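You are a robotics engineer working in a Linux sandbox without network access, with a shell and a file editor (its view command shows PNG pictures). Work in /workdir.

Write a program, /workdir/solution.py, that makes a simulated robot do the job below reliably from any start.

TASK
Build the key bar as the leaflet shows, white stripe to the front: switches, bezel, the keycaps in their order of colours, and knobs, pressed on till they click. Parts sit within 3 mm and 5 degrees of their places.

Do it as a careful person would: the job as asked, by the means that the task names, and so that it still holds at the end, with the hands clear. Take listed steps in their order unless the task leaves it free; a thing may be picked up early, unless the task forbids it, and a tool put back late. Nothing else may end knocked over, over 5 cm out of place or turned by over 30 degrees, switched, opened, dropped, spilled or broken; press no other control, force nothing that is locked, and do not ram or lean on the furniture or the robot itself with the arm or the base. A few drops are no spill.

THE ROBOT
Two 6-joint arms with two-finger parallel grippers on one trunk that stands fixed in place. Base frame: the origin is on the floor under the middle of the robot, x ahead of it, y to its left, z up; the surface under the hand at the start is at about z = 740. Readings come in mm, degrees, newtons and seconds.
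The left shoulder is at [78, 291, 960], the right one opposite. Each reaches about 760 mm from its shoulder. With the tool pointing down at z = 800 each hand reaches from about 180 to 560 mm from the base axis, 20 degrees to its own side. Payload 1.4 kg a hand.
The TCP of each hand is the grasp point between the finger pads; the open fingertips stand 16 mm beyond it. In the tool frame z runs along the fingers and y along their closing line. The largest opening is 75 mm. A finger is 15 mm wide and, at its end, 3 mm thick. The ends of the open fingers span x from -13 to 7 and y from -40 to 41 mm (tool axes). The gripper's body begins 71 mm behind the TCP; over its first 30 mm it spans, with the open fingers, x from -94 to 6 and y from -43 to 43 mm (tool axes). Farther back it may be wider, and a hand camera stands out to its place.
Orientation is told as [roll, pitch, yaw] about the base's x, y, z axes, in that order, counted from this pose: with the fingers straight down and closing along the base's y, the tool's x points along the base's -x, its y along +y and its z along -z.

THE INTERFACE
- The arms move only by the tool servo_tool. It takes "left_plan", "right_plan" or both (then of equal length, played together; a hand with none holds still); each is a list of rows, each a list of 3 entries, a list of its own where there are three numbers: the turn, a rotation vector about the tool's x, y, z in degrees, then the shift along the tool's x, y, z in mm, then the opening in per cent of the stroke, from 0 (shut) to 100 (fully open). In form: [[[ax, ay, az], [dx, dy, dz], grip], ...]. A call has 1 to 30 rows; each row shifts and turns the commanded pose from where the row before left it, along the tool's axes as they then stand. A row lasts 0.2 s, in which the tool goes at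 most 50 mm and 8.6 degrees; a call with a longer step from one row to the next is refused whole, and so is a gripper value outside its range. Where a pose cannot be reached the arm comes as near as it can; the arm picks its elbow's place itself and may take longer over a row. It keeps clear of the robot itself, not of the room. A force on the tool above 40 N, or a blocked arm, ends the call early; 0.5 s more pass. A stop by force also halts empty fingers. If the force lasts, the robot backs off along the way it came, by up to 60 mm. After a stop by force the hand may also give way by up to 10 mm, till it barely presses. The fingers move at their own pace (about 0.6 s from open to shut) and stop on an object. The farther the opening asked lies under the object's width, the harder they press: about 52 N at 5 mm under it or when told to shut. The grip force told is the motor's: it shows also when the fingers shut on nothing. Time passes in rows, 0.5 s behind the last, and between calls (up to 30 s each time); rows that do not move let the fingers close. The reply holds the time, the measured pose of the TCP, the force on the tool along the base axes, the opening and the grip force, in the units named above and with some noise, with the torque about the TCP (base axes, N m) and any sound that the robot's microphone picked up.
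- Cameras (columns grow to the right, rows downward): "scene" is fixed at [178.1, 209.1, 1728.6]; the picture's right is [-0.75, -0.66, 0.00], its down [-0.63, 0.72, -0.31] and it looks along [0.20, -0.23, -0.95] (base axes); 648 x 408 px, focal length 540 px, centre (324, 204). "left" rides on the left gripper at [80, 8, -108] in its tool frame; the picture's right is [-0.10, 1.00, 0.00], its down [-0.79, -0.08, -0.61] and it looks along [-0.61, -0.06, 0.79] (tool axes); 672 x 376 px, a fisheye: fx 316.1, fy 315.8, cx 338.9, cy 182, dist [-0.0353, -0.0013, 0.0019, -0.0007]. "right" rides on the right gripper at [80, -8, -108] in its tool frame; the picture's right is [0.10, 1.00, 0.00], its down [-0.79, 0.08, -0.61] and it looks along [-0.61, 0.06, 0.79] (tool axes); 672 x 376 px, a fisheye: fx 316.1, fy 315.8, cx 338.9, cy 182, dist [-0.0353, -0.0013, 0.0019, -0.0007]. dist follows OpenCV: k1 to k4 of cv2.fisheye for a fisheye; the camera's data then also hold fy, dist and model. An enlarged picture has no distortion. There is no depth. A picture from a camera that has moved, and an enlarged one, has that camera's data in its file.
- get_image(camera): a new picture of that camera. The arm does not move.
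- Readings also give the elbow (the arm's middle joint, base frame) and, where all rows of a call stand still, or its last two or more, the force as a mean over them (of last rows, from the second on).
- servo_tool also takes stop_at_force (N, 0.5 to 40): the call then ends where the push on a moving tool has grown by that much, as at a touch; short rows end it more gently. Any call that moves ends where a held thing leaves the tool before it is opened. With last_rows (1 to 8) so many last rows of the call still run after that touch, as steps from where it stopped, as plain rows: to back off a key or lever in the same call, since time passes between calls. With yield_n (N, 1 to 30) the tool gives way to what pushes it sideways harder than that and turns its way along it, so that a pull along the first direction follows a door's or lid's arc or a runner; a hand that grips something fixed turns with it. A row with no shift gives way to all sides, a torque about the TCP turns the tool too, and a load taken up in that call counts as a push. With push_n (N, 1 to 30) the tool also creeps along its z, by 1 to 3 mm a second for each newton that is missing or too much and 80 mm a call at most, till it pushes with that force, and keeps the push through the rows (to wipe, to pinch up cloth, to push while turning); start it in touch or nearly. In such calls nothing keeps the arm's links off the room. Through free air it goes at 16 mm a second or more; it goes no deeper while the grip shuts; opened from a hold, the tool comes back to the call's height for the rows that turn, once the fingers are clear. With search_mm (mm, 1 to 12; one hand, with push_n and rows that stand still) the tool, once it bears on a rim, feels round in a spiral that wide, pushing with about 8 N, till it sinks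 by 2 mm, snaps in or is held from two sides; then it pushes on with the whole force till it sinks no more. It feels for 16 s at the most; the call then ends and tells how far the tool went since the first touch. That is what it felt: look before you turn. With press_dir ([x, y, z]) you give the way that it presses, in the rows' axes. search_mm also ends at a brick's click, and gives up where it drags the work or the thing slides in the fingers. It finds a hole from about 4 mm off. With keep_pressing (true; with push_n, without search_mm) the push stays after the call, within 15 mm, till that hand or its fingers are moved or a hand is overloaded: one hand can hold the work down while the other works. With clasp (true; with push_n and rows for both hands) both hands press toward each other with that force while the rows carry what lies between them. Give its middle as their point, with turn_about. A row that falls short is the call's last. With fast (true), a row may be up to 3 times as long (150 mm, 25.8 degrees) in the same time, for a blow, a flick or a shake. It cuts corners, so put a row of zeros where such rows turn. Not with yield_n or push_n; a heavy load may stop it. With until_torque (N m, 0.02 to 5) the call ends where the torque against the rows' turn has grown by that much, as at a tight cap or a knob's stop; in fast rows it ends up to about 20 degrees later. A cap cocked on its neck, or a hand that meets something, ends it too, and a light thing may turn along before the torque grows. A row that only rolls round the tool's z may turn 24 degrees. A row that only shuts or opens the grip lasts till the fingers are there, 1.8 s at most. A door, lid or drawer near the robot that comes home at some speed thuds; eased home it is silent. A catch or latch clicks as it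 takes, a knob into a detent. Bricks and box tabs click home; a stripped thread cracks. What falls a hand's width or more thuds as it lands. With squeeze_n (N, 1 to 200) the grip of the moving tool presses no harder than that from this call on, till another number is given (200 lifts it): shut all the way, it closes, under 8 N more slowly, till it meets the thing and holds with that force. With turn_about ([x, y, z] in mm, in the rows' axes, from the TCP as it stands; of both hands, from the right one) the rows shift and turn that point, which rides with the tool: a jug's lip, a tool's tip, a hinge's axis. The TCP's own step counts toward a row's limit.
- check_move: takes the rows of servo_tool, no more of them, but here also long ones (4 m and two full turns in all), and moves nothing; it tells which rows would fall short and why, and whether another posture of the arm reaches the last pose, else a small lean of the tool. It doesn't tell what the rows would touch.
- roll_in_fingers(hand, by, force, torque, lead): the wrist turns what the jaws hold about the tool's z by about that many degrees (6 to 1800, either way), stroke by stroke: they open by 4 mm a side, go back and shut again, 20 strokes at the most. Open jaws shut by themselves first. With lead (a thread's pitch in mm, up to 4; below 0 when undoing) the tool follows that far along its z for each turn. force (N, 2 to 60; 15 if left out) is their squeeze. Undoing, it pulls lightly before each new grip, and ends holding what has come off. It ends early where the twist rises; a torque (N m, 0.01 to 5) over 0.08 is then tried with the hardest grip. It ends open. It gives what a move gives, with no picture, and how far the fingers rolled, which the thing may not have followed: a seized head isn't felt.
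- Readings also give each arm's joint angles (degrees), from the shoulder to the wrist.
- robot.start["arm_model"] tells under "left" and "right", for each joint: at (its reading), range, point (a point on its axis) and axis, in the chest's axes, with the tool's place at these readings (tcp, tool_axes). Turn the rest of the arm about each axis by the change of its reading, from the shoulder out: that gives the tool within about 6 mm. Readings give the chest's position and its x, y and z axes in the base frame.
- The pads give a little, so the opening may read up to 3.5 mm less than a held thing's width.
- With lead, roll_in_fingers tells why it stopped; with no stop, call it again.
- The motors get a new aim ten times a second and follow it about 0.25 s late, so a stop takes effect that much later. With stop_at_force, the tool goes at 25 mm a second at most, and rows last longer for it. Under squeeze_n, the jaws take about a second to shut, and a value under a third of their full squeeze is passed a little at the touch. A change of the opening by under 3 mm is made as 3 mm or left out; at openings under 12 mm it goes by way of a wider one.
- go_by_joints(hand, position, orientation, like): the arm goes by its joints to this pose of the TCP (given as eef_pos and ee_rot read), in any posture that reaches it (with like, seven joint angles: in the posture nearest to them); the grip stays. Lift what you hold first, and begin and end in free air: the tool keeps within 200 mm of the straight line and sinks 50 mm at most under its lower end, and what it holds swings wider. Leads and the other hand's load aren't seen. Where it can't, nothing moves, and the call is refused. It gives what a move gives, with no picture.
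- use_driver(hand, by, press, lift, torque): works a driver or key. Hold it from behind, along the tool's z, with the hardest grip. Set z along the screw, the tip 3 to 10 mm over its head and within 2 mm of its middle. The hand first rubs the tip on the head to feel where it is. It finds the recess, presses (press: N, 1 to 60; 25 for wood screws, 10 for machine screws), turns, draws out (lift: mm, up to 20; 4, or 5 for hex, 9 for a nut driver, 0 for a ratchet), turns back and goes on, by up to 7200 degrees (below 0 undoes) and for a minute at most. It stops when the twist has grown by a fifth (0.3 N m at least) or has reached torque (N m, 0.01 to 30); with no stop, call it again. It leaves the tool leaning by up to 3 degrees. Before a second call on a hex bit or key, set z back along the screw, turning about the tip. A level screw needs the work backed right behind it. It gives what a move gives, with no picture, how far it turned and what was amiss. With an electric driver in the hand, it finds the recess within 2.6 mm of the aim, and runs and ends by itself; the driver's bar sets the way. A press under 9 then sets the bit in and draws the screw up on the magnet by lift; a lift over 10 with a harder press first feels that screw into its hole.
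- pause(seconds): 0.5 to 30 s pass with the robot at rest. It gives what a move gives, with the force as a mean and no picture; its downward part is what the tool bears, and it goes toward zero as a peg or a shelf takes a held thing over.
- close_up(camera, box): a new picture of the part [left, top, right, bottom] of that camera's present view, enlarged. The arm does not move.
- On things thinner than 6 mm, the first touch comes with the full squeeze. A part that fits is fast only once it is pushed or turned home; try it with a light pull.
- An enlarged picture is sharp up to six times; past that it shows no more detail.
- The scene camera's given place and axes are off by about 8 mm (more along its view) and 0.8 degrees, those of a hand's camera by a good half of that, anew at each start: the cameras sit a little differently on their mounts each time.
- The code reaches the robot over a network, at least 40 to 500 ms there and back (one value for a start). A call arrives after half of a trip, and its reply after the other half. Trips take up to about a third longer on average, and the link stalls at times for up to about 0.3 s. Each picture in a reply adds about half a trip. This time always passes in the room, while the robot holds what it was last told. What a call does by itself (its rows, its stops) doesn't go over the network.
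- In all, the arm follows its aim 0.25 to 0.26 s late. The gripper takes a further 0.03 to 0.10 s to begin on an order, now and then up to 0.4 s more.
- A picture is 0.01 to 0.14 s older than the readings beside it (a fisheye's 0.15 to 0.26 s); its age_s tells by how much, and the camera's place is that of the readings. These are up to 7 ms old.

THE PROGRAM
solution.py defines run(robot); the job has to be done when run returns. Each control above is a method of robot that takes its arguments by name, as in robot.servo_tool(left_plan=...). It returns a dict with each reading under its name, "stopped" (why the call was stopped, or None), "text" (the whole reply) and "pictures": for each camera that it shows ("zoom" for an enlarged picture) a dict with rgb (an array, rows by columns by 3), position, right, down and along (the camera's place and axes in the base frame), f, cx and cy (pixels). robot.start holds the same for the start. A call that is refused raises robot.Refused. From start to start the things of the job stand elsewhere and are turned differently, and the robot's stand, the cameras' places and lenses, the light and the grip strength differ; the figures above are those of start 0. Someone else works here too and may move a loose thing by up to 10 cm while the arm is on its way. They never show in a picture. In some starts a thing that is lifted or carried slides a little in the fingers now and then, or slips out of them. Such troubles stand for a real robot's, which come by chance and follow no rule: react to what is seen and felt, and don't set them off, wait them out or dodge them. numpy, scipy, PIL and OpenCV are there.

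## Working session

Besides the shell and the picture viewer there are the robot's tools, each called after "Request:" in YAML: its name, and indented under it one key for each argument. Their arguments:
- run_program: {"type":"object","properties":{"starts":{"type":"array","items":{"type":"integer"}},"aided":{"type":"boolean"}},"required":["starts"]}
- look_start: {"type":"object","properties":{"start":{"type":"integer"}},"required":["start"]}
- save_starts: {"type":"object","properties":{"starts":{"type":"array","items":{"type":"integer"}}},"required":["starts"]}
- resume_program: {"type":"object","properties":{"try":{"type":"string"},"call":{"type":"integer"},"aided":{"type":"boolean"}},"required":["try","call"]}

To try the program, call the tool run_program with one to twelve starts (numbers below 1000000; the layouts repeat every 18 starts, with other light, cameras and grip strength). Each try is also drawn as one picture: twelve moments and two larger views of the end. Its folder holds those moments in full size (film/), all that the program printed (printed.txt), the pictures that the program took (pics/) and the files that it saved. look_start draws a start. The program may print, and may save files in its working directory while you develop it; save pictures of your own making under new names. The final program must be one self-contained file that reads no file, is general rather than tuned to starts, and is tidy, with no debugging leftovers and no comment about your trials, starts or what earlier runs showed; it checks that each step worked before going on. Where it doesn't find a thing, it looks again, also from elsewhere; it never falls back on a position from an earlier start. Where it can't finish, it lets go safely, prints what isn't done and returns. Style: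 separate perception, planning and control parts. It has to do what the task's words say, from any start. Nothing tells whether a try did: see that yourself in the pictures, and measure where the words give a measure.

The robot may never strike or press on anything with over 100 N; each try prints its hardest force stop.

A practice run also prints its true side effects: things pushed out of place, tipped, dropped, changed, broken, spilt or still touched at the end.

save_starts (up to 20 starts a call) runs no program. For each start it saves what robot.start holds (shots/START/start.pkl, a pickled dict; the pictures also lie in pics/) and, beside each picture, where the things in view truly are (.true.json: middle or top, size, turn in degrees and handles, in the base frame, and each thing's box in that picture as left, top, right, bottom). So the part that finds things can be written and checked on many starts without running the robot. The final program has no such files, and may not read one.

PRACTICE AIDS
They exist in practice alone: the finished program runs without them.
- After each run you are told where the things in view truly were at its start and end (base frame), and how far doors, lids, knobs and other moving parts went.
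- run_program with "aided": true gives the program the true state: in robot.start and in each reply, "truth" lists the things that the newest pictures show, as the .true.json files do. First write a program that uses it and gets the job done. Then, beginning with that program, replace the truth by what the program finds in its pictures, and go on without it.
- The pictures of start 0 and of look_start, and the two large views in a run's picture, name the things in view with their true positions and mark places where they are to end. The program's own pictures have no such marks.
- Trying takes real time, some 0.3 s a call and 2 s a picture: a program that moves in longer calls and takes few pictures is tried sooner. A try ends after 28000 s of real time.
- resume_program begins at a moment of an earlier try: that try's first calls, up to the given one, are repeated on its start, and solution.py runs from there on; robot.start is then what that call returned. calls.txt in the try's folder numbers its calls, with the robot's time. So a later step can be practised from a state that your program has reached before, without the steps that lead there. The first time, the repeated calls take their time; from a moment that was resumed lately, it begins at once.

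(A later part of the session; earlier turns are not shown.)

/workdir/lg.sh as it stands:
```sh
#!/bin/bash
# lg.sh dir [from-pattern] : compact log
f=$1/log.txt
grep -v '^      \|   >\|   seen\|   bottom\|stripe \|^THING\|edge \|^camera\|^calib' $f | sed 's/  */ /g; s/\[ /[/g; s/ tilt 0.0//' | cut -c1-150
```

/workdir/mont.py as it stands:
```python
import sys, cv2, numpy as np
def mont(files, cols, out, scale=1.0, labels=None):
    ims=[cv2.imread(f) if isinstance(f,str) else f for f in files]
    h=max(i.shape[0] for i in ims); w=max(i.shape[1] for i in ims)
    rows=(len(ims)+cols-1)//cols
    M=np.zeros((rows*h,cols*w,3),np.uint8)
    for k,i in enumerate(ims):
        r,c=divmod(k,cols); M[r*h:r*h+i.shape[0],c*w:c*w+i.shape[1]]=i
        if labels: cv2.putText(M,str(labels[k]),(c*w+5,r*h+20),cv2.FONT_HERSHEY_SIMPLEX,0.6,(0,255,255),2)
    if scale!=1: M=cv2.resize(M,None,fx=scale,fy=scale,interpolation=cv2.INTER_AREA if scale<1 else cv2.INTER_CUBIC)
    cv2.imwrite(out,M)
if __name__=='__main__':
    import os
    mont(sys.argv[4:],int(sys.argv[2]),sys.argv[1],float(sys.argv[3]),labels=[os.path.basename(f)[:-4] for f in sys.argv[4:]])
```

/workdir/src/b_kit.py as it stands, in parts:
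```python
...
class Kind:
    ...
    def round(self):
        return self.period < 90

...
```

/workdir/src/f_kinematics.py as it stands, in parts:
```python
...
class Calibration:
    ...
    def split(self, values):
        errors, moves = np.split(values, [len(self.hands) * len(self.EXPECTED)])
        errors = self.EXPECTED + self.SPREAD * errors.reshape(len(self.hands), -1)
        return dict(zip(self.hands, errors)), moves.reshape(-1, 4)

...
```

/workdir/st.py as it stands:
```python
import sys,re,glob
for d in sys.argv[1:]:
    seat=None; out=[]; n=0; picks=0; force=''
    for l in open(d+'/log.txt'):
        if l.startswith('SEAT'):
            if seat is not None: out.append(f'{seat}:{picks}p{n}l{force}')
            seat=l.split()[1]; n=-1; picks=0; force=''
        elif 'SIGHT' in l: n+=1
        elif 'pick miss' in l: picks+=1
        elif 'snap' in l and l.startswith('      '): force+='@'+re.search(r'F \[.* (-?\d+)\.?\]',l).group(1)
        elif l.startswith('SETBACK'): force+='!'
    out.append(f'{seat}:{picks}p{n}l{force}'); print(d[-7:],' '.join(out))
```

```bash
cd /workdir
python3 st.py runs/038_start*; ./lg.sh runs/038_start12 | sed -n '/SEAT 6/,$p' | head -70
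```

```text
start12 0:3p4l@9 1:1p2l@18 2:3p4l@11 3:2p2l@13 4:1p2l@11 5:1p2l@10 6:0p-1l! 6:0p-1l! 6:0p-1l! 6:8p-1l! 6:2p-1l!
start13 0:2p2l@12 1:1p1l@13 2:1p2l@12 3:2p1l@11 4:1p2l@12 5:2p-1l! 5:2p2l@12 6:3p2l 7:1p2l@15 8:1p1l@17 9:2p2l@24 10:1p1l@23 11:1p1l@23 12:1p1l@17 13:4p1l@18 14:0p-1l! 14:4p2l@17
start15 0:2p1l@13 1:1p3l@3 2:2p2l@11 3:2p1l@12 4:1p2l@12 5:2p2l@13 6:2p2l 7:2p1l@11 8:3p1l@22 9:1p1l@13 10:1p1l@16 11:1p1l@22 12:2p1l@16 13:1p1l@5 14:2p2l@19
start36 0:3p1l@11 1:2p2l@6 2:2p1l@12 3:1p3l@13 4:2p1l@13 5:2p1l@9 6:2p2l 7:3p26l! 7:0p-1l!! 7:0p-1l! 7:1p22l!
_start7 0:2p0l@3 1:2p1l@10 2:1p1l@8 3:2p1l@11 4:2p2l@18 5:6p1l@14 6:1p2l 7:0p-1l! 7:2p1l@10 8:3p1l@20 9:2p1l@22 10:5p1l@13 11:2p2l@22 12:4p1l@14 13:1p4l@20 14:4p2l@24
_start9 0:2p5l@3 1:3p6l@22 2:3p4l@12 3:2p2l@10 4:3p1l@12 5:3p1l@10 6:0p-1l! 6:0p-1l! 6:0p-1l! 6:5p2l 7:1p2l@16 8:1p1l@17 9:1p1l@23 10:1p2l@15 11:1p2l@16 12:1p1l@19 13:1p2l@12 14:1p36l! 14:5p-1l! 14:2p20l! 14:2p18l! 14:2p18l!
SEAT 6 bezel 338.6
PLAN 6.8 stage [512. -90. 740.] yaw -60.0
TAKE bezel [668.49 31.15 752.6 ] yaw -95.2 right x 80.3 tilt 54 joints [28.77 71.57 57.25 3.93 116.6 21.9 ]
 located bezel [-3.01 10.07 3.14 0.17 -0.61 -3.42] 0.67 379
SETBACK the bezel cannot be taken as planned
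work spot [380.08 -5.74 760.85] yaw -90.1 tilt 0.2 15.5 stay 15.5
SEAT 6 bezel 350.9
PLAN 7.3 stage [556. 130. 740.] yaw -90.0
TAKE bezel [678.93 48.65 752.6 ] yaw -98.6 left x -80.3 tilt 48 joints [16.97 69.79 56.38 7.36 96.2 5.65]
 located bezel [-11.43 -7.22 2.18 -0.4 -0.51 3.93] 0.59 314
SETBACK the bezel cannot be taken as planned
work spot [380.08 -5.74 760.85] yaw -90.1 tilt 0.2 15.5 stay 15.5
SEAT 6 bezel 364.6
PLAN 8.0 stage [512. -90. 740.] yaw -60.0
TAKE bezel [671.93 37.01 752.6 ] yaw -94.7 left x -80.3 tilt 40 joints [18.6 76.15 38.69 27.22 98.86 10.8 ]
 located bezel [-6.58 -10.12 2.81 -0.45 -0.78 -0.35] 0.7 389
SETBACK the bezel cannot be taken as planned
work spot [382.65 -8.81 760. ] yaw -90.3 16.2 stay 16.2
SEAT 6 bezel 459.6
PLAN 8.1 stage [511.41 -90.34 746.21] yaw -60.0 tilt 15.0
TAKE bezel [668.47 27.11 752.6 ] yaw -95.3 left x -80.3 tilt 57 joints [20.75 64.57 73.95 -13.31 102.86 8.67]
 located bezel [-2.32 -1.29 2.99 -0.74 -0.31 0.69] 0.76 424
 located bezel [-9.4 1.17 0.29 0.05 0.65 1.17] 0.85 440
 pick miss [15.01 -0.26 8.32 0.21 -0.73 -1.12]
 located bezel [-4.93 -1. 0.16 -0.06 -0.28 0.43] 0.85 444
 pick miss [7.06 1.91 5.52 -0.16 -0.61 -0.19]
 located bezel [-5.95 -1.83 -0.07 -0.14 0.2 0.86] 0.79 410
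 pick miss [7.87 1.95 3.25 -0.09 -0.51 -1.37]
 located bezel [-6.22 1.31 -0.02 0. 0.32 1.39] 0.82 437
 pick miss [8.5 -0.45 3.79 -0.3 -0.63 -1.25]
 located bezel [1.6 -1.1 -0.75 -0.14 0.03 -2.71] 0.81 436
 pick miss [-2.77 0.1 3.92 -0.75 -1.24 2.81]
 located bezel [3.01 3.16 -0.02 0.02 -0.15 -1.2 ] 0.92 406
 pick miss [-4.54 -5.09 4.32 -0.39 -1.51 1.22]
 located bezel [0.29 1.07 -0.27 -0.07 0.02 -0.31] 0.82 455
 pick miss [-1.68 -1.05 4.17 -0.42 -1.38 0.4 ]
 located bezel [1.14 0.06 0.02 0. 0.02 0.09] 0.93 398
 pick miss [-1.89 -0.93 4.23 -0.48 -1.48 0.32]
SETBACK the fingers did not come round the bezel
work spot [384.41 -5.93 760. ] yaw -90.0 16.4 stay 16.4
SEAT 6 bezel 580.1
PLAN 7.3 stage [556. 130. 740.] yaw -90.0
TAKE bezel [662.22 32.72 752.6 ] yaw -91.7 left x -80.3 tilt 48 joints [20.6 65.26 65.32 4.24 103.88 13.01]
 located bezel [-1.57 -5.42 2.72 -0.72 -0.84 0.15] 0.77 446
 located bezel [-1.51 -0.22 -0.17 0.31 0.56 2.46] 0.69 403
 pick miss [3.58 5.72 -1.3 -0.13 -0.46 -2.66]
 located bezel [-0.06 0.94 1. -0.04 -0.12 1.16] 0.72 378
 pick miss [1.49 0.94 -0.63 -0.21 -0.59 -0.89]
 hoist short 6.5
 held [0.13 -0.04 -0.03 0.19 0.09 -0.07] 0.88 416 
 held [0.14 -0.03 -0.05 0.12 0.09 -0.13] 0.92 441 
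 held [0.07 0.04 0.2 -0.18 0.03 0.39] 0.85 394 
 set down [-0.29 1.93 1.65 0.35 -0. 0.24] 2.3
 touch down [0.16 3.3 2.08 0.28 0.1 0.36] 0.1
 located bezel [3.75 -0.27 2.23 -0.45 -0.64 -1.46] 0.97 610
PLAN 2.1 last [384.41 -5.93 760. ] yaw 90.0
TAKE bezel [565.45 129.61 740. ] yaw -91.1 left x 0 tilt 0 joints [14.47 74.94 37.79 68.49 90. 103.37]
 located bezel [-11.48 4.62 1.33 -0.38 -0.12 -0.43] 0.93 663
SETBACK the bezel cannot be taken as planned
```

```bash
cd /workdir && ./lg.sh runs/038_start36 | sed -n '/SEAT 6/,$p' | head -110
```

```text
SEAT 6 bezel 311.6
PLAN 4.6 stage [490. 196. 740.] yaw -105.0
TAKE bezel [582.51 160.3 752.6 ] yaw -97.9 left x -80.3 tilt 20 joints [6.52 65.35 55.9 40.27 89.59 -1.31]
 located bezel [-1.23 0.98 1.95 -0.2 -0.43 0.04] 0.79 509
 located bezel [-0.19 -1.14 0.72 -0.1 0.08 -0.2 ] 0.75 397
 pick miss [0.93 1.3 0.72 -0.14 -0.19 0.14]
 hoist short 9.0
 held [0.09 -0.01 -0.04 -0.09 -0.02 -0.09] 0.79 404 
 held [0.09 0.02 -0.04 -0.18 0.01 -0.07] 0.97 493 
 held [0.08 0.53 0.71 0.42 -0.53 0.03] 0.97 493 
 set down [0.8 0.23 0.64 -0.35 -0.44 -0.12] 4.5
 touch down [0.8 0.23 0.64 -0.35 -0.44 -0.12] 4.5
 located bezel [-0.05 -1.64 1.47 -0.28 -0.28 -0.17] 0.98 611
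PLAN 0.0 last [308.86 0.1 760.46] yaw -90.3 tilt 0.1
TAKE bezel [491.69 193.27 740. ] yaw -105.3 left x 0 tilt 0 joints [19.69 54.94 79.78 46.76 89.71 -85.6 ]
 located bezel [-1.62 2.47 0.95 -0.29 -0.36 -0.02] 0.9 592
 located bezel [0.1 1.43 -0.25 0.08 -0.52 0.23] 0.88 502
 pick miss [0.43 -1.61 -0.04 -0.2 -0.13 -0.17]
 hoist short 7.6
 held [-0.21 -0.03 -0.15 0.2 -0.02 0.02] 0.9 473 
 rivals [0.52 0.67 0.71 0.58]
 located case [-0.13 -0.32 1.43 -0.02 -0.18 0.2 ] 0.78 781
 held [-0.35 0.09 0.25 -0.1 0.46 -0.05] 0.77 407 
 bar 0.85 707 SIGHT [-4.86 -56.17 35.79 -0.44 1.06 -0.48] F -0.7
 held [-0.28 -0.04 -0.03 0.34 -0.07 0.02] 0.91 472 
 bar 0.71 565 SIGHT [0.84 -0.26 8.22 0.85 -0.78 -0.15] F 1.3
 held [-0.34 -0.06 0.06 0.48 1.23 0.13] 0.97 509 
 bar 0.76 594 SIGHT [0.31 -0.35 0.01 1.29 0.26 -0.01] F 2.3
 inspect bezel [0.15 -0.36 0.31 0.42 0.52 -0.1 ] 0.95 614 bar 0.77
SEAT 7 red keycap 359.5
PLAN 0.0 last [309.68 47.9 767.63] yaw 89.8 tilt 0.3
TAKE red keycap [467.39 -174.82 740. ] yaw 57.2 right x 0 tilt 0 joints [21.06 55.18 76.98 48.77 90.02 -36.14]
 located red keycap [-0.84 3.25 -1.23 0.23 0.01 0.27] 1.0 80
 located red keycap [0.63 -0.52 0.69 -0.32 0.18 -0.05] 1.0 87
 pick miss [0.58 -0.61 2.15 0.25 -0.23 0.06]
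 located red keycap [-0.27 0.37 -0.51 -0.26 0.22 -0.02] 1.0 87
 pick miss [1.23 -0.18 2.54 0.39 -0.21 0.09]
 located red keycap [0.35 -0.64 0.09 -0.29 0.14 -0.03] 0.99 88
 pick miss [-0.26 0.67 -0.57 0.41 -0.35 0.22]
 hoist short 3.6
 held [-0.23 0. -0.02 -0.35 -0.05 -0.31] 0.99 45 
 rivals [0.93 1.01 0.76 0.49]
 located case [-2.48 0.97 0.69 0. 0.1 0.42] 0.76 751
 held [-0.36 0. 0.17 -0.15 -0.1 -0.23] 0.98 45 
 bar 0.75 265 SIGHT [-0.41 5.34 47.42 0.04 0.32 -0. ] F -0.9
 held [-0.29 -0.01 0.02 -0.27 -0.07 -0.37] 0.86 40 
 bar 0.76 316 SIGHT [0.4 1.99 2.53 0.16 0.11 0.16] F 4.4
 held [0.26 0.06 1.46 0.47 0.7 -2.13] 0.86 39 
 bar 0.89 401 SIGHT [-0.6 -0.06 0.93 -1.39 -0.88 -1.9 ] F 2.3
 aim [0.5 0. ]
 held [0.22 0. 1.45 0.4 0.68 -2.02] 0.85 39 
 bar 0.89 369 SIGHT [1.41 -0.81 2.57 -0.65 0.69 -0.06] F 6.5
 held [-0.42 0.01 4.52 -0.22 2.56 -0.11] 0.87 39 SLID
 bar 0.84 345 SIGHT [2.08 -0.98 3.39 -0.38 -1.45 1.79] F 3.8
 aim [0.5 0. ]
 held [-0.02 -0.02 0.05 -0. 0.02 -0.09] 0.86 39 
 bar 0.86 359 SIGHT [2.1 1.65 3.75 0.12 0.01 0.22] F 4.6
 farther -0.13
 aim [0.5 0. ]
 held [0.04 -0.02 -0.03 -0.02 -0. -0.15] 0.88 40 
 bar 0.81 369 SIGHT [-0.15 1.68 3.31 0.55 0.35 -0.09] F 4.6
 held [0.07 0.01 -0.07 0.07 0. -0.06] 0.88 40 
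 bar 0.8 329 SIGHT [-0.02 1.56 3.51 0.71 0.2 0.11] F 4.3
 farther -0.47
 aim [0.5 0. ]
 held [0.03 0.01 -0.01 -0.03 0.03 0.01] 0.85 39 
 bar 0.65 285 SIGHT [0.21 -0.15 3.74 0.86 -0.01 -0.21] F 5.9
 farther -0.61
 aim [0.75 0.25]
 held [0.04 0.01 -0.03 -0.04 0.07 -0.03] 0.86 39 
 bar 0.67 286 SIGHT [0.44 -0.09 3.87 0.87 -0.3 -0.25] F 5.4
 farther -0.64
 aim [-1. 0.25]
 held [-0.01 0.02 0.02 0.02 0.02 0.11] 0.92 42 
 bar 0.64 282 SIGHT [-2.16 -2.35 4.43 -0.22 0.41 -0. ] F 5.3
 farther -0.17
 aim [-1. 0.25]
 held [0.01 -0.01 -0.02 -0.13 0.08 -0.09] 0.98 44 
 bar 0.64 284 SIGHT [-0.51 0.23 3.71 -0.54 0.26 -0.1 ] F 5.1
 farther -0.33
 aim [1.25 0.25]
 held [0.06 -0. -0.07 -0.16 0.11 -0.01] 0.95 43 
 bar 0.65 264 SIGHT [0.9 -0.49 3.68 -0.46 0.11 -0.55] F 6.4
 held [0.07 -0. -0.08 -0.17 0.11 -0.02] 0.97 44 
 bar 0.64 286 SIGHT [1.11 -0.49 4.11 -0.49 -0.2 -0.54] F 5.3
 farther -0.15
 aim [-1.25 -0.25]
 held [-0.09 -0.02 -1.02 0. -0.36 0.07] 0.99 45 
 bar 0.84 344 SIGHT [0.12 -0.33 2.32 -1.11 0.75 0.29] F 6.1
 held [-0.08 -0.03 -1.03 -0.02 -0.31 -0.02] 0.98 45 
 bar 0.87 351 SIGHT [0.17 -0.32 2.38 -1.54 0.44 0.27] F 5.1
 aim [-1.5 0. ]
 held [-0.2 0.02 -0.78 0.3 -0.59 0.28] 0.78 35 
 bar 0.88 366 SIGHT [0.6 -2.44 3.52 -1.35 0.44 0.33] F 7.8
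 farther -0.48
 aim [-1.5 0. ]
 held [-0.27 -0.03 -0.74 0.19 -0.58 0.06] 0.87 40 
 bar 0.93 387 SIGHT [-4.74 -0.32 3.99 -0.73 0.67 0.5 ] F 8.4
 farther -0.4
 aim [-1.5 0. ]
 held [-0.25 -0.02 -0.77 0.22 -0.59 0.05] 0.87 40 
 bar 0.92 398 SIGHT [-3.43 -0.17 3.93 -0.78 0.32 0.43] F 9.7
 farther -0.38
 aim [-1.5 0. ]
 held [-0.12 -0.01 -0.91 0.2 -0.54 0.03] 0.9 41 
 bar 0.86 393 SIGHT [0.21 0.4 2.86 -1.13 0.13 0.07] F 5.7
 held [-0.16 -0.02 -0.85 0.21 -0.51 0.03] 0.86 39 
 bar 0.86 402 SIGHT [0.33 0.4 3.02 -1.01 0.26 0.1 ] F 4.9
 aim [-1.5 0. ]
 held [-0.15 -0.01 -0.87 0.18 -0.52 0.1 ] 0.84 38 
```

```bash
cd /workdir && sed -n '/SEAT 7/,$p' runs/038_start36/log.txt | grep -v trim | sed -n 18,75p | cut -c1-170
```

```text
   > 183_locate
   pick miss [-0.26  0.67 -0.57  0.41 -0.35  0.22]
      380.8 r n2 [ 461.6 -166.   756. ] F [1. 0. 0.] w 17.6 
      382.2 r n3 [ 461.1 -166.8  784. ] F [-1. -0. -1.] w 17.6 
   hoist short 3.6
   held [-0.23  0.   -0.02 -0.35 -0.05 -0.31] 0.99 45 
   > 184_held
      385.3 r n10 [303.9  56.1 832.7] F [-0. -0. -1.] w 17.6 
   rivals [0.93 1.01 0.76 0.49]
   located case [-2.48  0.97  0.69  0.    0.1   0.42] 0.76 751
   > 185_locate
   held [-0.36  0.    0.17 -0.15 -0.1  -0.23] 0.98 45 
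   > 186_held
   bar 0.75 265 SIGHT [-0.41  5.34 47.42  0.04  0.32 -0.  ] F -0.9
   > 187_sight
      389.4 r n9 [299.9  56.3 787.5] F [ 1. -0.  4.] w 17.6 
   held [-0.29 -0.01  0.02 -0.27 -0.07 -0.37] 0.86 40 
   > 188_held
   bar 0.76 316 SIGHT [0.4  1.99 2.53 0.16 0.11 0.16] F 4.4
   > 189_sight
      391.3 r n3 [299.8  56.1 786.7] F [0. 1. 8.] w 17.6 
      392.6 r n3 [299.4  56.3 785.8] F [-1. -1. 12.] w 17.6 
      394.0 r n3 [299.7  55.7 784.6] F [ 2.  2. 20.] w 17.6 
      395.3 r n3 [298.1  56.6 783.3] F [-0. -0. 25.] w 17.6 
      396.9 r n3 [298.7  56.5 784.3] F [1. 2. 0.] w 17.6 ['stopped in row 3 (right hand): the force on the tool passed its limit at 50 N (the readings are from after the 
      398.0 r n2 [299.2  56.3 784.5] F [-0.  2.  2.] w 17.6 
   held [ 0.26  0.06  1.46  0.47  0.7  -2.13] 0.86 39 
   > 190_held
   bar 0.89 401 SIGHT [-0.6  -0.06  0.93 -1.39 -0.88 -1.9 ] F 2.3
   > 191_sight
   aim [0.5 0. ]
      401.1 r n9 [297.8  54.  785.3] F [0. 0. 6.] w 17.6 
   held [ 0.22  0.    1.45  0.4   0.68 -2.02] 0.85 39 
   > 192_held
   bar 0.89 369 SIGHT [ 1.41 -0.81  2.57 -0.65  0.69 -0.06] F 6.5
   > 193_sight
      403.0 r n3 [297.6  54.3 784.7] F [ 1. -1. 10.] w 17.6 
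      404.3 r n3 [296.5  54.8 783.6] F [-0. -0. 15.] w 17.6 
      405.6 r n3 [296.1  54.4 781.9] F [-0. -1. 20.] w 17.6 
      407.0 r n3 [295.9  54.5 780.9] F [ 0. -0. 26.] w 17.6 
      408.3 r n3 [294.5  51.7 774.9] F [-0. -1. 30.] w 17.6 
      409.6 r n3 [293.3  51.5 772.9] F [ 1. -0. 32.] w 17.6 
      411.2 r n4 [298.6  53.5 783.5] F [-2. -0.  4.] w 17.6 
   held [-0.42  0.01  4.52 -0.22  2.56 -0.11] 0.87 39 SLID
   > 194_held
   bar 0.84 345 SIGHT [ 2.08 -0.98  3.39 -0.38 -1.45  1.79] F 3.8
   > 195_sight
   aim [0.5 0. ]
      414.5 r n9 [299.8  54.5 783.6] F [ 0. -1.  5.] w 17.6 
   held [-0.02 -0.02  0.05 -0.    0.02 -0.09] 0.86 39 
   > 196_held
   bar 0.86 359 SIGHT [2.1  1.65 3.75 0.12 0.01 0.22] F 4.6
   > 197_sight
   farther -0.13
   aim [0.5 0. ]
      417.7 r n9 [299.2  56.9 783.2] F [-0.  0.  5.] w 17.6 
   held [ 0.04 -0.02 -0.03 -0.02 -0.   -0.15] 0.88 40 
   > 198_held
```

```bash
cd /workdir && R=runs/038_start36; python3 mont.py view/b.png 3 0.75 $R/185_locate.jpg $R/187_sight.jpg $R/189_sight.jpg $R/191_sight.jpg $R/193_sight.jpg $R/195_sight.jpg
```

```text
(no output)
```

View /workdir/view/b.png

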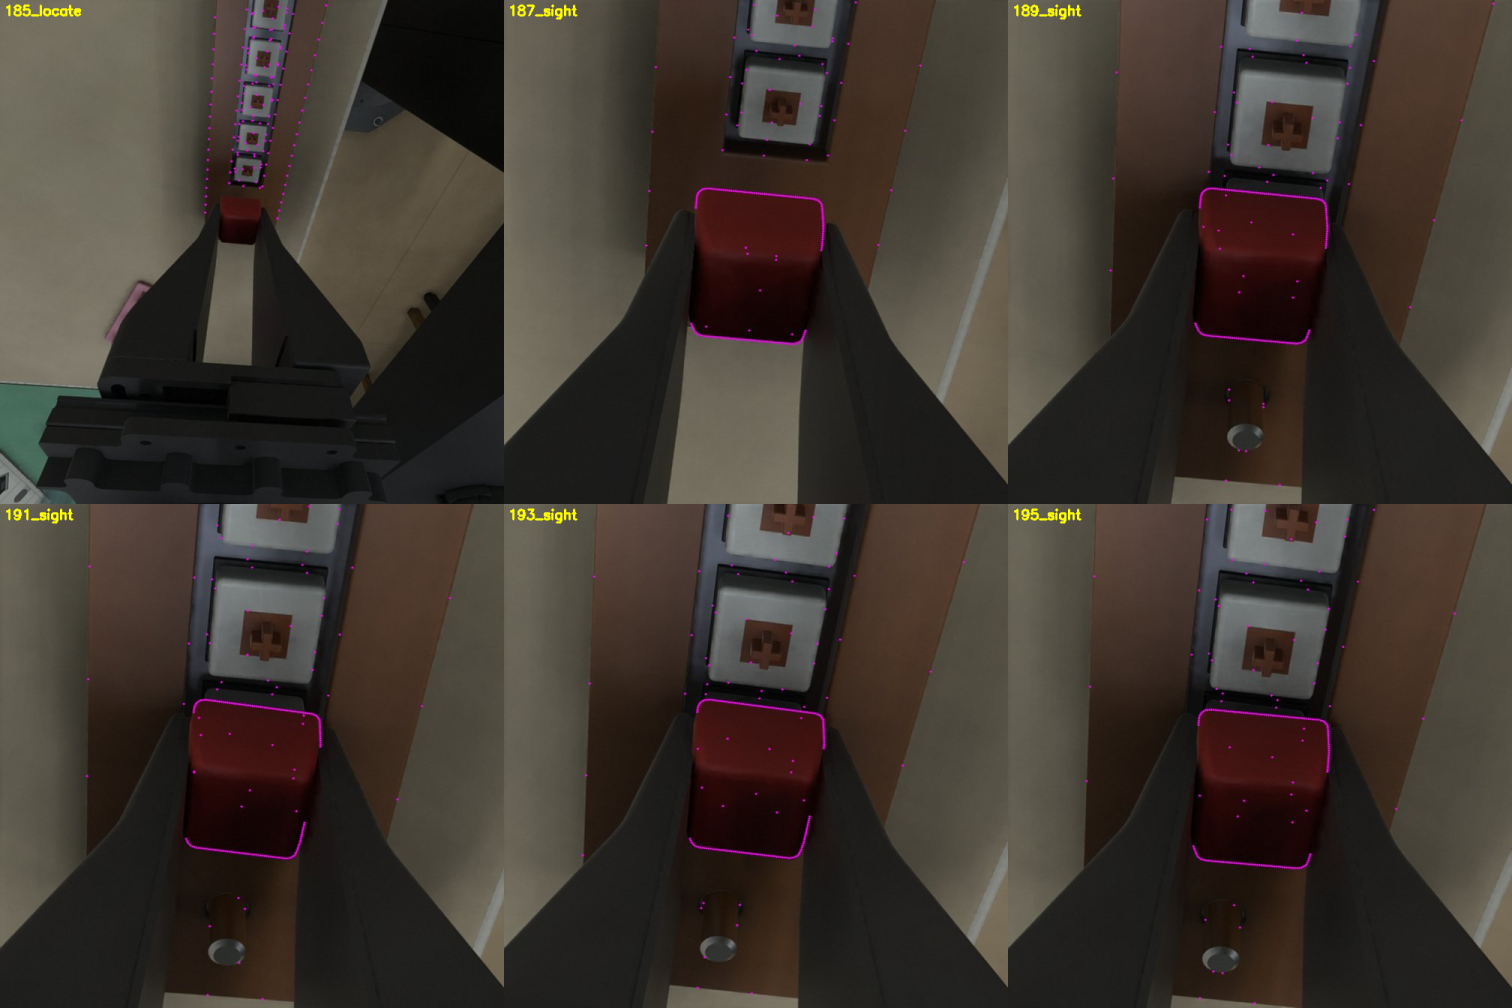

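```bash
cd /workdir && sed -n '/SEAT 7/,$p' runs/038_start36/log.txt | grep -v 'trim\|^      \|  seen\|bottom\|THING\|_held\|_seen\|_view' | sed 's/  */ /g' | awk '/SETBACK/{n++} n>=1' | cut -c1-130 | head -120
```

```text
SETBACK the red keycap did not go on
 edge 0.15 254.0
 edge 0.15 254.0
 rivals [0.45 0.63 0.73 0.58]
 > 297_side
 stripe -1.0 0.61 34.137714 25.905216
 rivals [0.5 0.67 0.75 0.62]
 > 298_side
 stripe -1.0 0.57 39.97822 29.282936
 rivals [0.49 0.69 0.77 0.6 ]
 > 299_side
 stripe -1.0 0.55 35.357887 26.493828
 rivals [0.43 0.62 0.71 0.57]
 > 300_side
 stripe -1.0 0.44 36.540268 25.516289
work spot [310.08 5.04 760. ] yaw -89.7 tilt 0.0 8.5 stay 8.5
SEAT 7 red keycap 694.0
 rivals [0.56 0.69 0.64 0.46]
 located case [ 1.08 -3.71 0.87 0.4 -0.07 -0.63] 0.58 427
 > 301_locate
 inspect red keycap [-0.29 -1.34 -2.36 -0.03 -0.09 -0.03] 0.38 29 bar 0.76
 > 302_inspect
SETBACK the next red keycap was not found
 edge 0.16 252.49563623376793
 rivals [0.56 0.67 0.75 0.63]
 > 344_side
 stripe -1.0 0.66 35.85226 27.426073
 rivals [0.46 0.64 0.72 0.57]
 > 345_side
 stripe -1.0 0.59 37.514107 27.475878
 rivals [0.43 0.63 0.7 0.59]
 > 346_side
 stripe -1.0 0.54 37.118496 27.674576
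 rivals [0.57 0.75 0.83 0.65]
 > 347_side
 stripe -1.0 0.49 33.966045 25.746382
 edge 0.15 254.0
 rivals [0.48 0.66 0.7 0.54]
 > 382_side
 stripe -1.0 0.66 31.214943 24.92269
 rivals [0.49 0.67 0.68 0.49]
 > 383_side
 stripe -1.0 0.59 37.150467 27.418514
 rivals [0.46 0.67 0.67 0.53]
 > 384_side
 stripe -1.0 0.54 36.60536 26.86109
 rivals [0.5 0.66 0.64 0.51]
 > 385_side
 stripe -1.0 0.48 34.382732 25.798092
SETBACK the case's stripe was not seen
 edge 0.16 254.0
 edge 0.16 254.0
 rivals [0.45 0.63 0.7 0.55]
 > 444_side
 stripe -1.0 0.6 35.399536 27.500996
 rivals [0.45 0.62 0.72 0.59]
 > 445_side
 stripe -1.0 0.52 33.442696 23.929703
 rivals [0.5 0.63 0.77 0.68]
 > 446_side
 stripe 1.0 0.53 31.4958 31.554829
work spot [310.62 4.64 760. ] yaw -89.9 tilt 0.0 8.6 stay 8.6
SEAT 7 red keycap 1051.5
 rivals [0.56 0.56 0.58 0.49]
 located case [ 0.47 -3.54 0.79 0.42 -0.17 -0.38] 0.64 462
 > 447_locate
 inspect red keycap [-0.32 -1.44 -2.45 0.48 0.02 0.21] 0.36 28 bar 0.8
 > 448_inspect
SETBACK the next red keycap was not found
 edge 0.16 251.0021817169477
 rivals [0.41 0.61 0.7 0.51]
 > 487_side
 stripe -1.0 0.63 33.27558 26.058294
 rivals [0.44 0.62 0.72 0.6 ]
 > 488_side
 stripe -1.0 0.52 32.958763 24.766863
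 rivals [0.56 0.74 0.71 0.58]
 > 489_side
 stripe 1.0 0.53 31.497452 31.960907
work spot [311.8 2.54 760. ] yaw -90.0 tilt 0.0 5.4 stay 5.4
SEAT 7 red keycap 1140.5
 rivals [0.52 0.67 0.55 0.43]
 located case [-1.22 -2.04 0.89 0.32 -0.09 -0.45] 0.71 425
 > 490_locate
 inspect red keycap [-0.37 -1.33 -2.3 -0.24 -0.06 0.1 ] 0.38 29 bar 0.79
 > 491_inspect
PLAN 0.0 last [310.96 48.08 767.76] yaw -90.5 tilt 0.3
TAKE red keycap [305.82 42. 766.34] yaw -88.9 tilt 0.0 left x 0 tilt 0 joints [ 50.41 40.59 98.9 41.63 89. -38.48]
 located red keycap [ 1.57 1.71 4.94 -0.01 -2.92 -2.54] 0.71 58
 > 492_locate
 located red keycap [ 1.09 -0.12 -1.4 -0.08 -2.64 0.54] 0.68 57
 > 493_locate
 pick miss [-0.35 -1.55 1.02 -0.25 -0.11 -1.42]
 hoist short 6.3
 held [ 1.07 0.17 -0.49 -1.64 -1.02 2.54] 0.86 42 
 rivals [0.32 0.53 0.6 0.48]
 located case [0.36 2.71 0.7 0.01 0.1 0.33] 0.81 688
 > 495_locate
 held [ 1.16 0.12 -0.6 -1.86 -1.32 2.49] 0.91 44 
 bar 0.83 546 SIGHT [ 4.52 2.66 39.12 0.78 -0.6 -1.1 ] F 0.4
 > 497_sight
 held [ 1.67 0.15 -0.75 -1.3 -8.82 2.95] 0.87 42 SLID
 bar 0.79 382 SIGHT [ 2.53 0.07 2.51 0.84 -7.89 -0.42] F 6.0
 > 499_sight
 aim [0. 0.]
 held [ 0.02 0. 0.02 -0.22 -0.28 0.11] 0.87 42 
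 bar 0.87 341 SIGHT [ 2.19 0.81 3.42 0.31 -0.88 -0.39] F 5.9
 > 501_sight
 farther -0.36
 aim [0. 0.]
 held [ 0.04 0.01 0.02 -0.19 -0.3 -0. ] 0.86 42 
 bar 0.85 332 SIGHT [ 1.06 0.35 4.59 0.15 -0.81 -0.8 ] F 5.8
 > 503_sight
 farther 0.16
 aim [-0.25 0. ]
 held [ 0.06 -0.02 0.01 -0.23 -0.38 -0.13] 0.87 42 
 bar 0.88 334 SIGHT [ 1.04 -0.05 4.2 0.25 -0.92 -0.53] F 6.9
 > 505_sight
 farther 0.39
 aim [-0.25 0. ]
```

```bash
cd /workdir && grep -n "SETBACK the red" -B3 -A8 runs/038_start36/log.txt | cut -c1-150 | head -40; sed -n '/SEAT 7 red keycap 1140/,$p' runs/038_start36/log.txt | grep "SIGHT" | sed 's/  */ /g'; grep -h "   stripe" runs/03[678]_*/log.txt | python3 -c "
import sys,numpy as np
d=np.array([[float(x) for x in l.split()[1:]] for l in sys.stdin])
r=d[:,2]/d[:,3]
print(len(d)); print(np.histogram(r,bins=[0,0.8,0.9,0.95,1,1.05,1.1,1.15,1.2,1.25,1.3,1.4,1.5,1.75,2,5]))
print(np.c_[d,r][(r>1.05)&(r<1.3)].round(2))"
```

```text
903-   > 239_sight
904-   farther -0.46
905-   aim [-1.5  0. ]
906:SETBACK the red keycap did not go on
907-      512.4 r n3 [299.   57.4 803.5] F [ 0.  0. -1.] w 17.6 
908-      514.2 r n3 [298.7  55.6 825.1] F [-1.  0. -2.] w 17.6 
909-      516.0 r n3 [298.1  54.2 846.3] F [-0.  0. -0.] w 17.6 
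910-      520.8 r n20 [297.   52.5 785.4] F [ 0. -2.  1.] w 17.6 ["stopped in row 14 (right hand): the force on the tool changed by as much as was ask
911-      522.4 r n2 [296.9  52.5 785.3] F [-1. -0.  0.] w 27.5 
912-      523.8 r n3 [297.6  52.9 816.8] F [ 0.  0. -1.] w 27.5 
913-      527.1 r n13 [ 301.  -252.7  977. ] F [1. 0. 1.] w 0.0 
914-   > 240_view
--
1897-   > 541_sight
1898-   farther 0.54
1899-   aim [-0.75 -0.25]
1900:SETBACK the red keycap did not go on
1901-      1250.0 l n3 [310.4  55.7 811.5] F [ 0.  0. -0.] w 17.3 
1902-      1251.7 l n3 [309.8  55.1 837. ] F [-0.  1. -0.] w 17.3 
1903-      1253.6 l n3 [308.3  56.2 862.7] F [-0. -0. -1.] w 17.3 
1904-      1258.9 l n23 [305.8  56.  786.9] F [0. 1. 0.] w 17.3 ["stopped in row 17 (left hand): the force on the tool changed by as much as was asked
1905-      1260.3 l n2 [305.8  55.9 786.9] F [ 0. -1. -0.] w 27.5 
1906-      1261.6 l n3 [304.6  57.5 820. ] F [-0.  1. -2.] w 27.5 
1907-      1266.1 l n19 [284.1 358.3 958.4] F [ 1.  0. -0.] w 27.5 
 bar 0.83 546 SIGHT [ 4.52 2.66 39.12 0.78 -0.6 -1.1 ] F 0.4
 bar 0.79 382 SIGHT [ 2.53 0.07 2.51 0.84 -7.89 -0.42] F 6.0
 bar 0.87 341 SIGHT [ 2.19 0.81 3.42 0.31 -0.88 -0.39] F 5.9
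 bar 0.85 332 SIGHT [ 1.06 0.35 4.59 0.15 -0.81 -0.8 ] F 5.8
 bar 0.88 334 SIGHT [ 1.04 -0.05 4.2 0.25 -0.92 -0.53] F 6.9
 bar 0.86 330 SIGHT [ 1.03 -0.03 4.01 0.29 -1.03 -0.62] F 5.7
 bar 0.85 323 SIGHT [ 0.21 -0.35 4.44 -0.06 -0.41 -0.99] F 7.2
 bar 0.86 330 SIGHT [-1.23 -1.85 4.99 -0.23 -0.6 -0.84] F 6.7
 bar 0.86 356 SIGHT [-1.29 1.43 4.26 0.21 -0.19 -0.54] F 6.4
 bar 0.85 366 SIGHT [-0.08 1.66 3.32 0.35 -0.77 -0.98] F 6.5
 bar 0.86 367 SIGHT [-0.06 1.65 3.36 0.57 -0.88 -1.23] F 2.1
 bar 0.87 332 SIGHT [-2. 0.05 4.82 0.64 -0.08 -0.51] F 4.9
 bar 0.83 304 SIGHT [-2.06 -0.23 4.33 0.71 -0.08 -0.54] F 6.7
 bar 0.86 314 SIGHT [-4.07 -3.43 4.61 0.11 0.42 -1.05] F 6.3
 bar 0.85 341 SIGHT [ 1.38 0.72 1.73 0.71 -0.43 -1.34] F 5.9
 bar 0.9 314 SIGHT [-0.25 0.98 4.21 0.38 3.39 -2.89] F 0.9
 bar 0.86 304 SIGHT [ 1.22 -0.35 3.42 0.33 0.06 -1.14] F 3.5
 bar 0.78 285 SIGHT [ 1.61 -1.01 2.66 0.45 -0.11 -1. ] F 3.3
 bar 0.75 268 SIGHT [ 1.68 -1.04 2.58 0.55 -0.3 -1.3 ] F 4.0
 bar 0.77 317 SIGHT [ 0.52 -1.52 3.76 0.77 -0.29 -1.95] F 4.6
 bar 0.76 285 SIGHT [ 0.06 -0.38 4.03 0.97 -0.32 -0.96] F 6.8
 bar 0.78 290 SIGHT [ 0.19 0.03 4.05 0.86 -0.06 -1.09] F 6.6
 bar 0.76 309 SIGHT [-1.31 1.15 4.45 0.72 0.03 -1.33] F 6.2
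198
(array([  0,   0,   4,  39,   1,   0,   2,   0,   0,   4,  14,   5, 120,
         9,   0]), array([0.  , 0.8 , 0.9 , 0.95, 1.  , 1.05, 1.1 , 1.15, 1.2 , 1.25, 1.3 ,
       1.4 , 1.5 , 1.75, 2.  , 5.  ]))
[[-1.    0.38 46.52 36.78  1.26]
 [-1.    0.43 25.48 23.14  1.1 ]
 [-1.    0.56 54.11 47.73  1.13]
 [-1.    0.66 31.21 24.92  1.25]
 [-1.    0.6  35.4  27.5   1.29]
 [-1.    0.63 33.28 26.06  1.28]]
```

```bash
cd /workdir && sed -n '/SEAT 7 red keycap 1140/,$p' runs/038_start36/log.txt | grep -v "trim\|_held\|aim" | sed 's/  */ /g' | sed -n '60,135p' | cut -c1-120
```

```text
 bar 0.86 330 SIGHT [-1.23 -1.85 4.99 -0.23 -0.6 -0.84] F 6.7
 > 511_sight
 farther 1.71
 1190.8 l n9 [312.3 56.3 793.2] F [-1. 0. 6.] w 17.3 
 held [-0.11 0. 0.11 -0.38 0.34 0.01] 0.89 44 
 bar 0.86 356 SIGHT [-1.29 1.43 4.26 0.21 -0.19 -0.54] F 6.4
 > 513_sight
 farther 1.98
 1193.8 l n9 [311.5 54.6 792.5] F [ 0. -2. 6.] w 17.3 
 held [-0.04 -0.01 0.05 -0.39 0. -0.02] 0.86 42 
 bar 0.85 366 SIGHT [-0.08 1.66 3.32 0.35 -0.77 -0.98] F 6.5
 > 515_sight
 1195.7 l n3 [310.5 53.2 792. ] F [ 0. -0. 11.] w 17.3 
 1196.8 l n2 [311.2 54.9 793.3] F [1. 1. 2.] w 17.3 
 held [-0.05 -0.02 0.07 -0.42 0.07 -0.1 ] 0.83 41 
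 bar 0.86 367 SIGHT [-0.06 1.65 3.36 0.57 -0.88 -1.23] F 2.1
 > 517_sight
 farther 1.57
 1200.1 l n9 [310.2 56.5 793.4] F [ 0. -2. 5.] w 17.3 
 held [-0.13 0.01 0.13 -0.32 0.41 -0.09] 0.89 43 
 bar 0.87 332 SIGHT [-2. 0.05 4.82 0.64 -0.08 -0.51] F 4.9
 > 519_sight
 farther 2.27
 1203.3 l n9 [309.3 56.3 793.4] F [0. 0. 7.] w 17.3 
 held [-0.13 0.03 0.15 -0.35 0.51 0.11] 0.89 43 
 bar 0.83 304 SIGHT [-2.06 -0.23 4.33 0.71 -0.08 -0.54] F 6.7
 > 521_sight
 farther 2.59
 1206.3 l n9 [306.5 57.9 794.3] F [-1. 1. 6.] w 17.3 
 held [-0.11 -0.02 0.13 -0.5 0.42 -0.12] 0.89 44 
 bar 0.86 314 SIGHT [-4.07 -3.43 4.61 0.11 0.42 -1.05] F 6.3
 > 523_sight
 farther 3.13
 1209.5 l n9 [311. 53.8 791.9] F [ 0. -1. 6.] w 17.3 
 held [-0.06 -0.02 0.1 -0.32 0.19 -0.18] 0.85 41 
 bar 0.85 341 SIGHT [ 1.38 0.72 1.73 0.71 -0.43 -1.34] F 5.9
 > 525_sight
 1211.3 l n3 [310.2 52.8 791.6] F [-1. -0. 10.] w 17.3 
 1212.6 l n3 [310. 52.7 791.1] F [-1. -1. 15.] w 17.3 
 1214.0 l n3 [309.2 52.3 789.9] F [ 0. 1. 19.] w 17.3 
 1215.3 l n3 [308.7 52. 784.3] F [-1. 1. 22.] w 17.3 
 1216.7 l n3 [308.8 52.3 783.7] F [ 1. -0. 28.] w 17.3 
 1218.0 l n3 [307.6 53.1 782.2] F [-0. 0. 30.] w 17.3 
 1219.3 l n2 [310. 53.7 786.8] F [ 1. -1. 1.] w 17.3 
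 held [-0.61 0.32 5.83 -0.29 4.06 -1.22] 0.9 45 SLID
 bar 0.9 314 SIGHT [-0.25 0.98 4.21 0.38 3.39 -2.89] F 0.9
 > 527_sight
 1222.6 l n9 [309.5 52.8 784.7] F [ 0. -0. 4.] w 17.3 
 held [-0.01 -0.02 0.05 -0.2 -0.02 -0.03] 0.92 46 
 bar 0.86 304 SIGHT [ 1.22 -0.35 3.42 0.33 0.06 -1.14] F 3.5
 > 529_sight
 1224.6 l n3 [308. 51.1 783.5] F [-1. 1. 9.] w 17.3 
 1225.7 l n2 [308.4 51.9 784.5] F [-1. 0. 3.] w 17.3 
 held [-0.04 -0.04 0.08 -0.32 0.08 -0.17] 0.92 45 
 bar 0.78 285 SIGHT [ 1.61 -1.01 2.66 0.45 -0.11 -1. ] F 3.3
 > 531_sight
 1227.6 l n3 [307.7 50.8 783.5] F [ 1. -1. 9.] w 17.3 
 1228.9 l n3 [307.3 50.6 783. ] F [ 1. 0. 14.] w 17.3 
 1230.2 l n3 [306.9 50.5 782.5] F [ 0. 1. 21.] w 17.3 
 1231.5 l n3 [306.3 50.7 781.9] F [ 2. -0. 27.] w 17.3 
 1232.8 l n3 [305.8 50.9 780.4] F [-0. 1. 30.] w 17.3 
 1234.2 l n3 [303.7 53. 777.5] F [ 1. 1. 34.] w 17.3 
 1235.3 l n2 [308.2 52.3 784.6] F [ 2. -2. 4.] w 17.3 
 held [-0.04 -0.03 0.07 -0.3 0.06 -0.15] 0.92 46 
 bar 0.75 268 SIGHT [ 1.68 -1.04 2.58 0.55 -0.3 -1.3 ] F 4.0
 > 533_sight
 1238.7 l n9 [309.1 53.6 785.1] F [-0. -1. 5.] w 17.3 
 held [-0.01 -0.05 0.06 -0.25 -0.01 -0.39] 0.9 45 
 bar 0.77 317 SIGHT [ 0.52 -1.52 3.76 0.77 -0.29 -1.95] F 4.6
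 > 535_sight
 farther -0.11
 1241.8 l n9 [310.1 54. 785.2] F [-1. -1. 7.] w 17.3 
 held [ 0.01 -0.03 0.02 -0.2 -0.15 -0.19] 0.92 46 
 bar 0.76 285 SIGHT [ 0.06 -0.38 4.03 0.97 -0.32 -0.96] F 6.8
 > 537_sight
 farther -0.01
```

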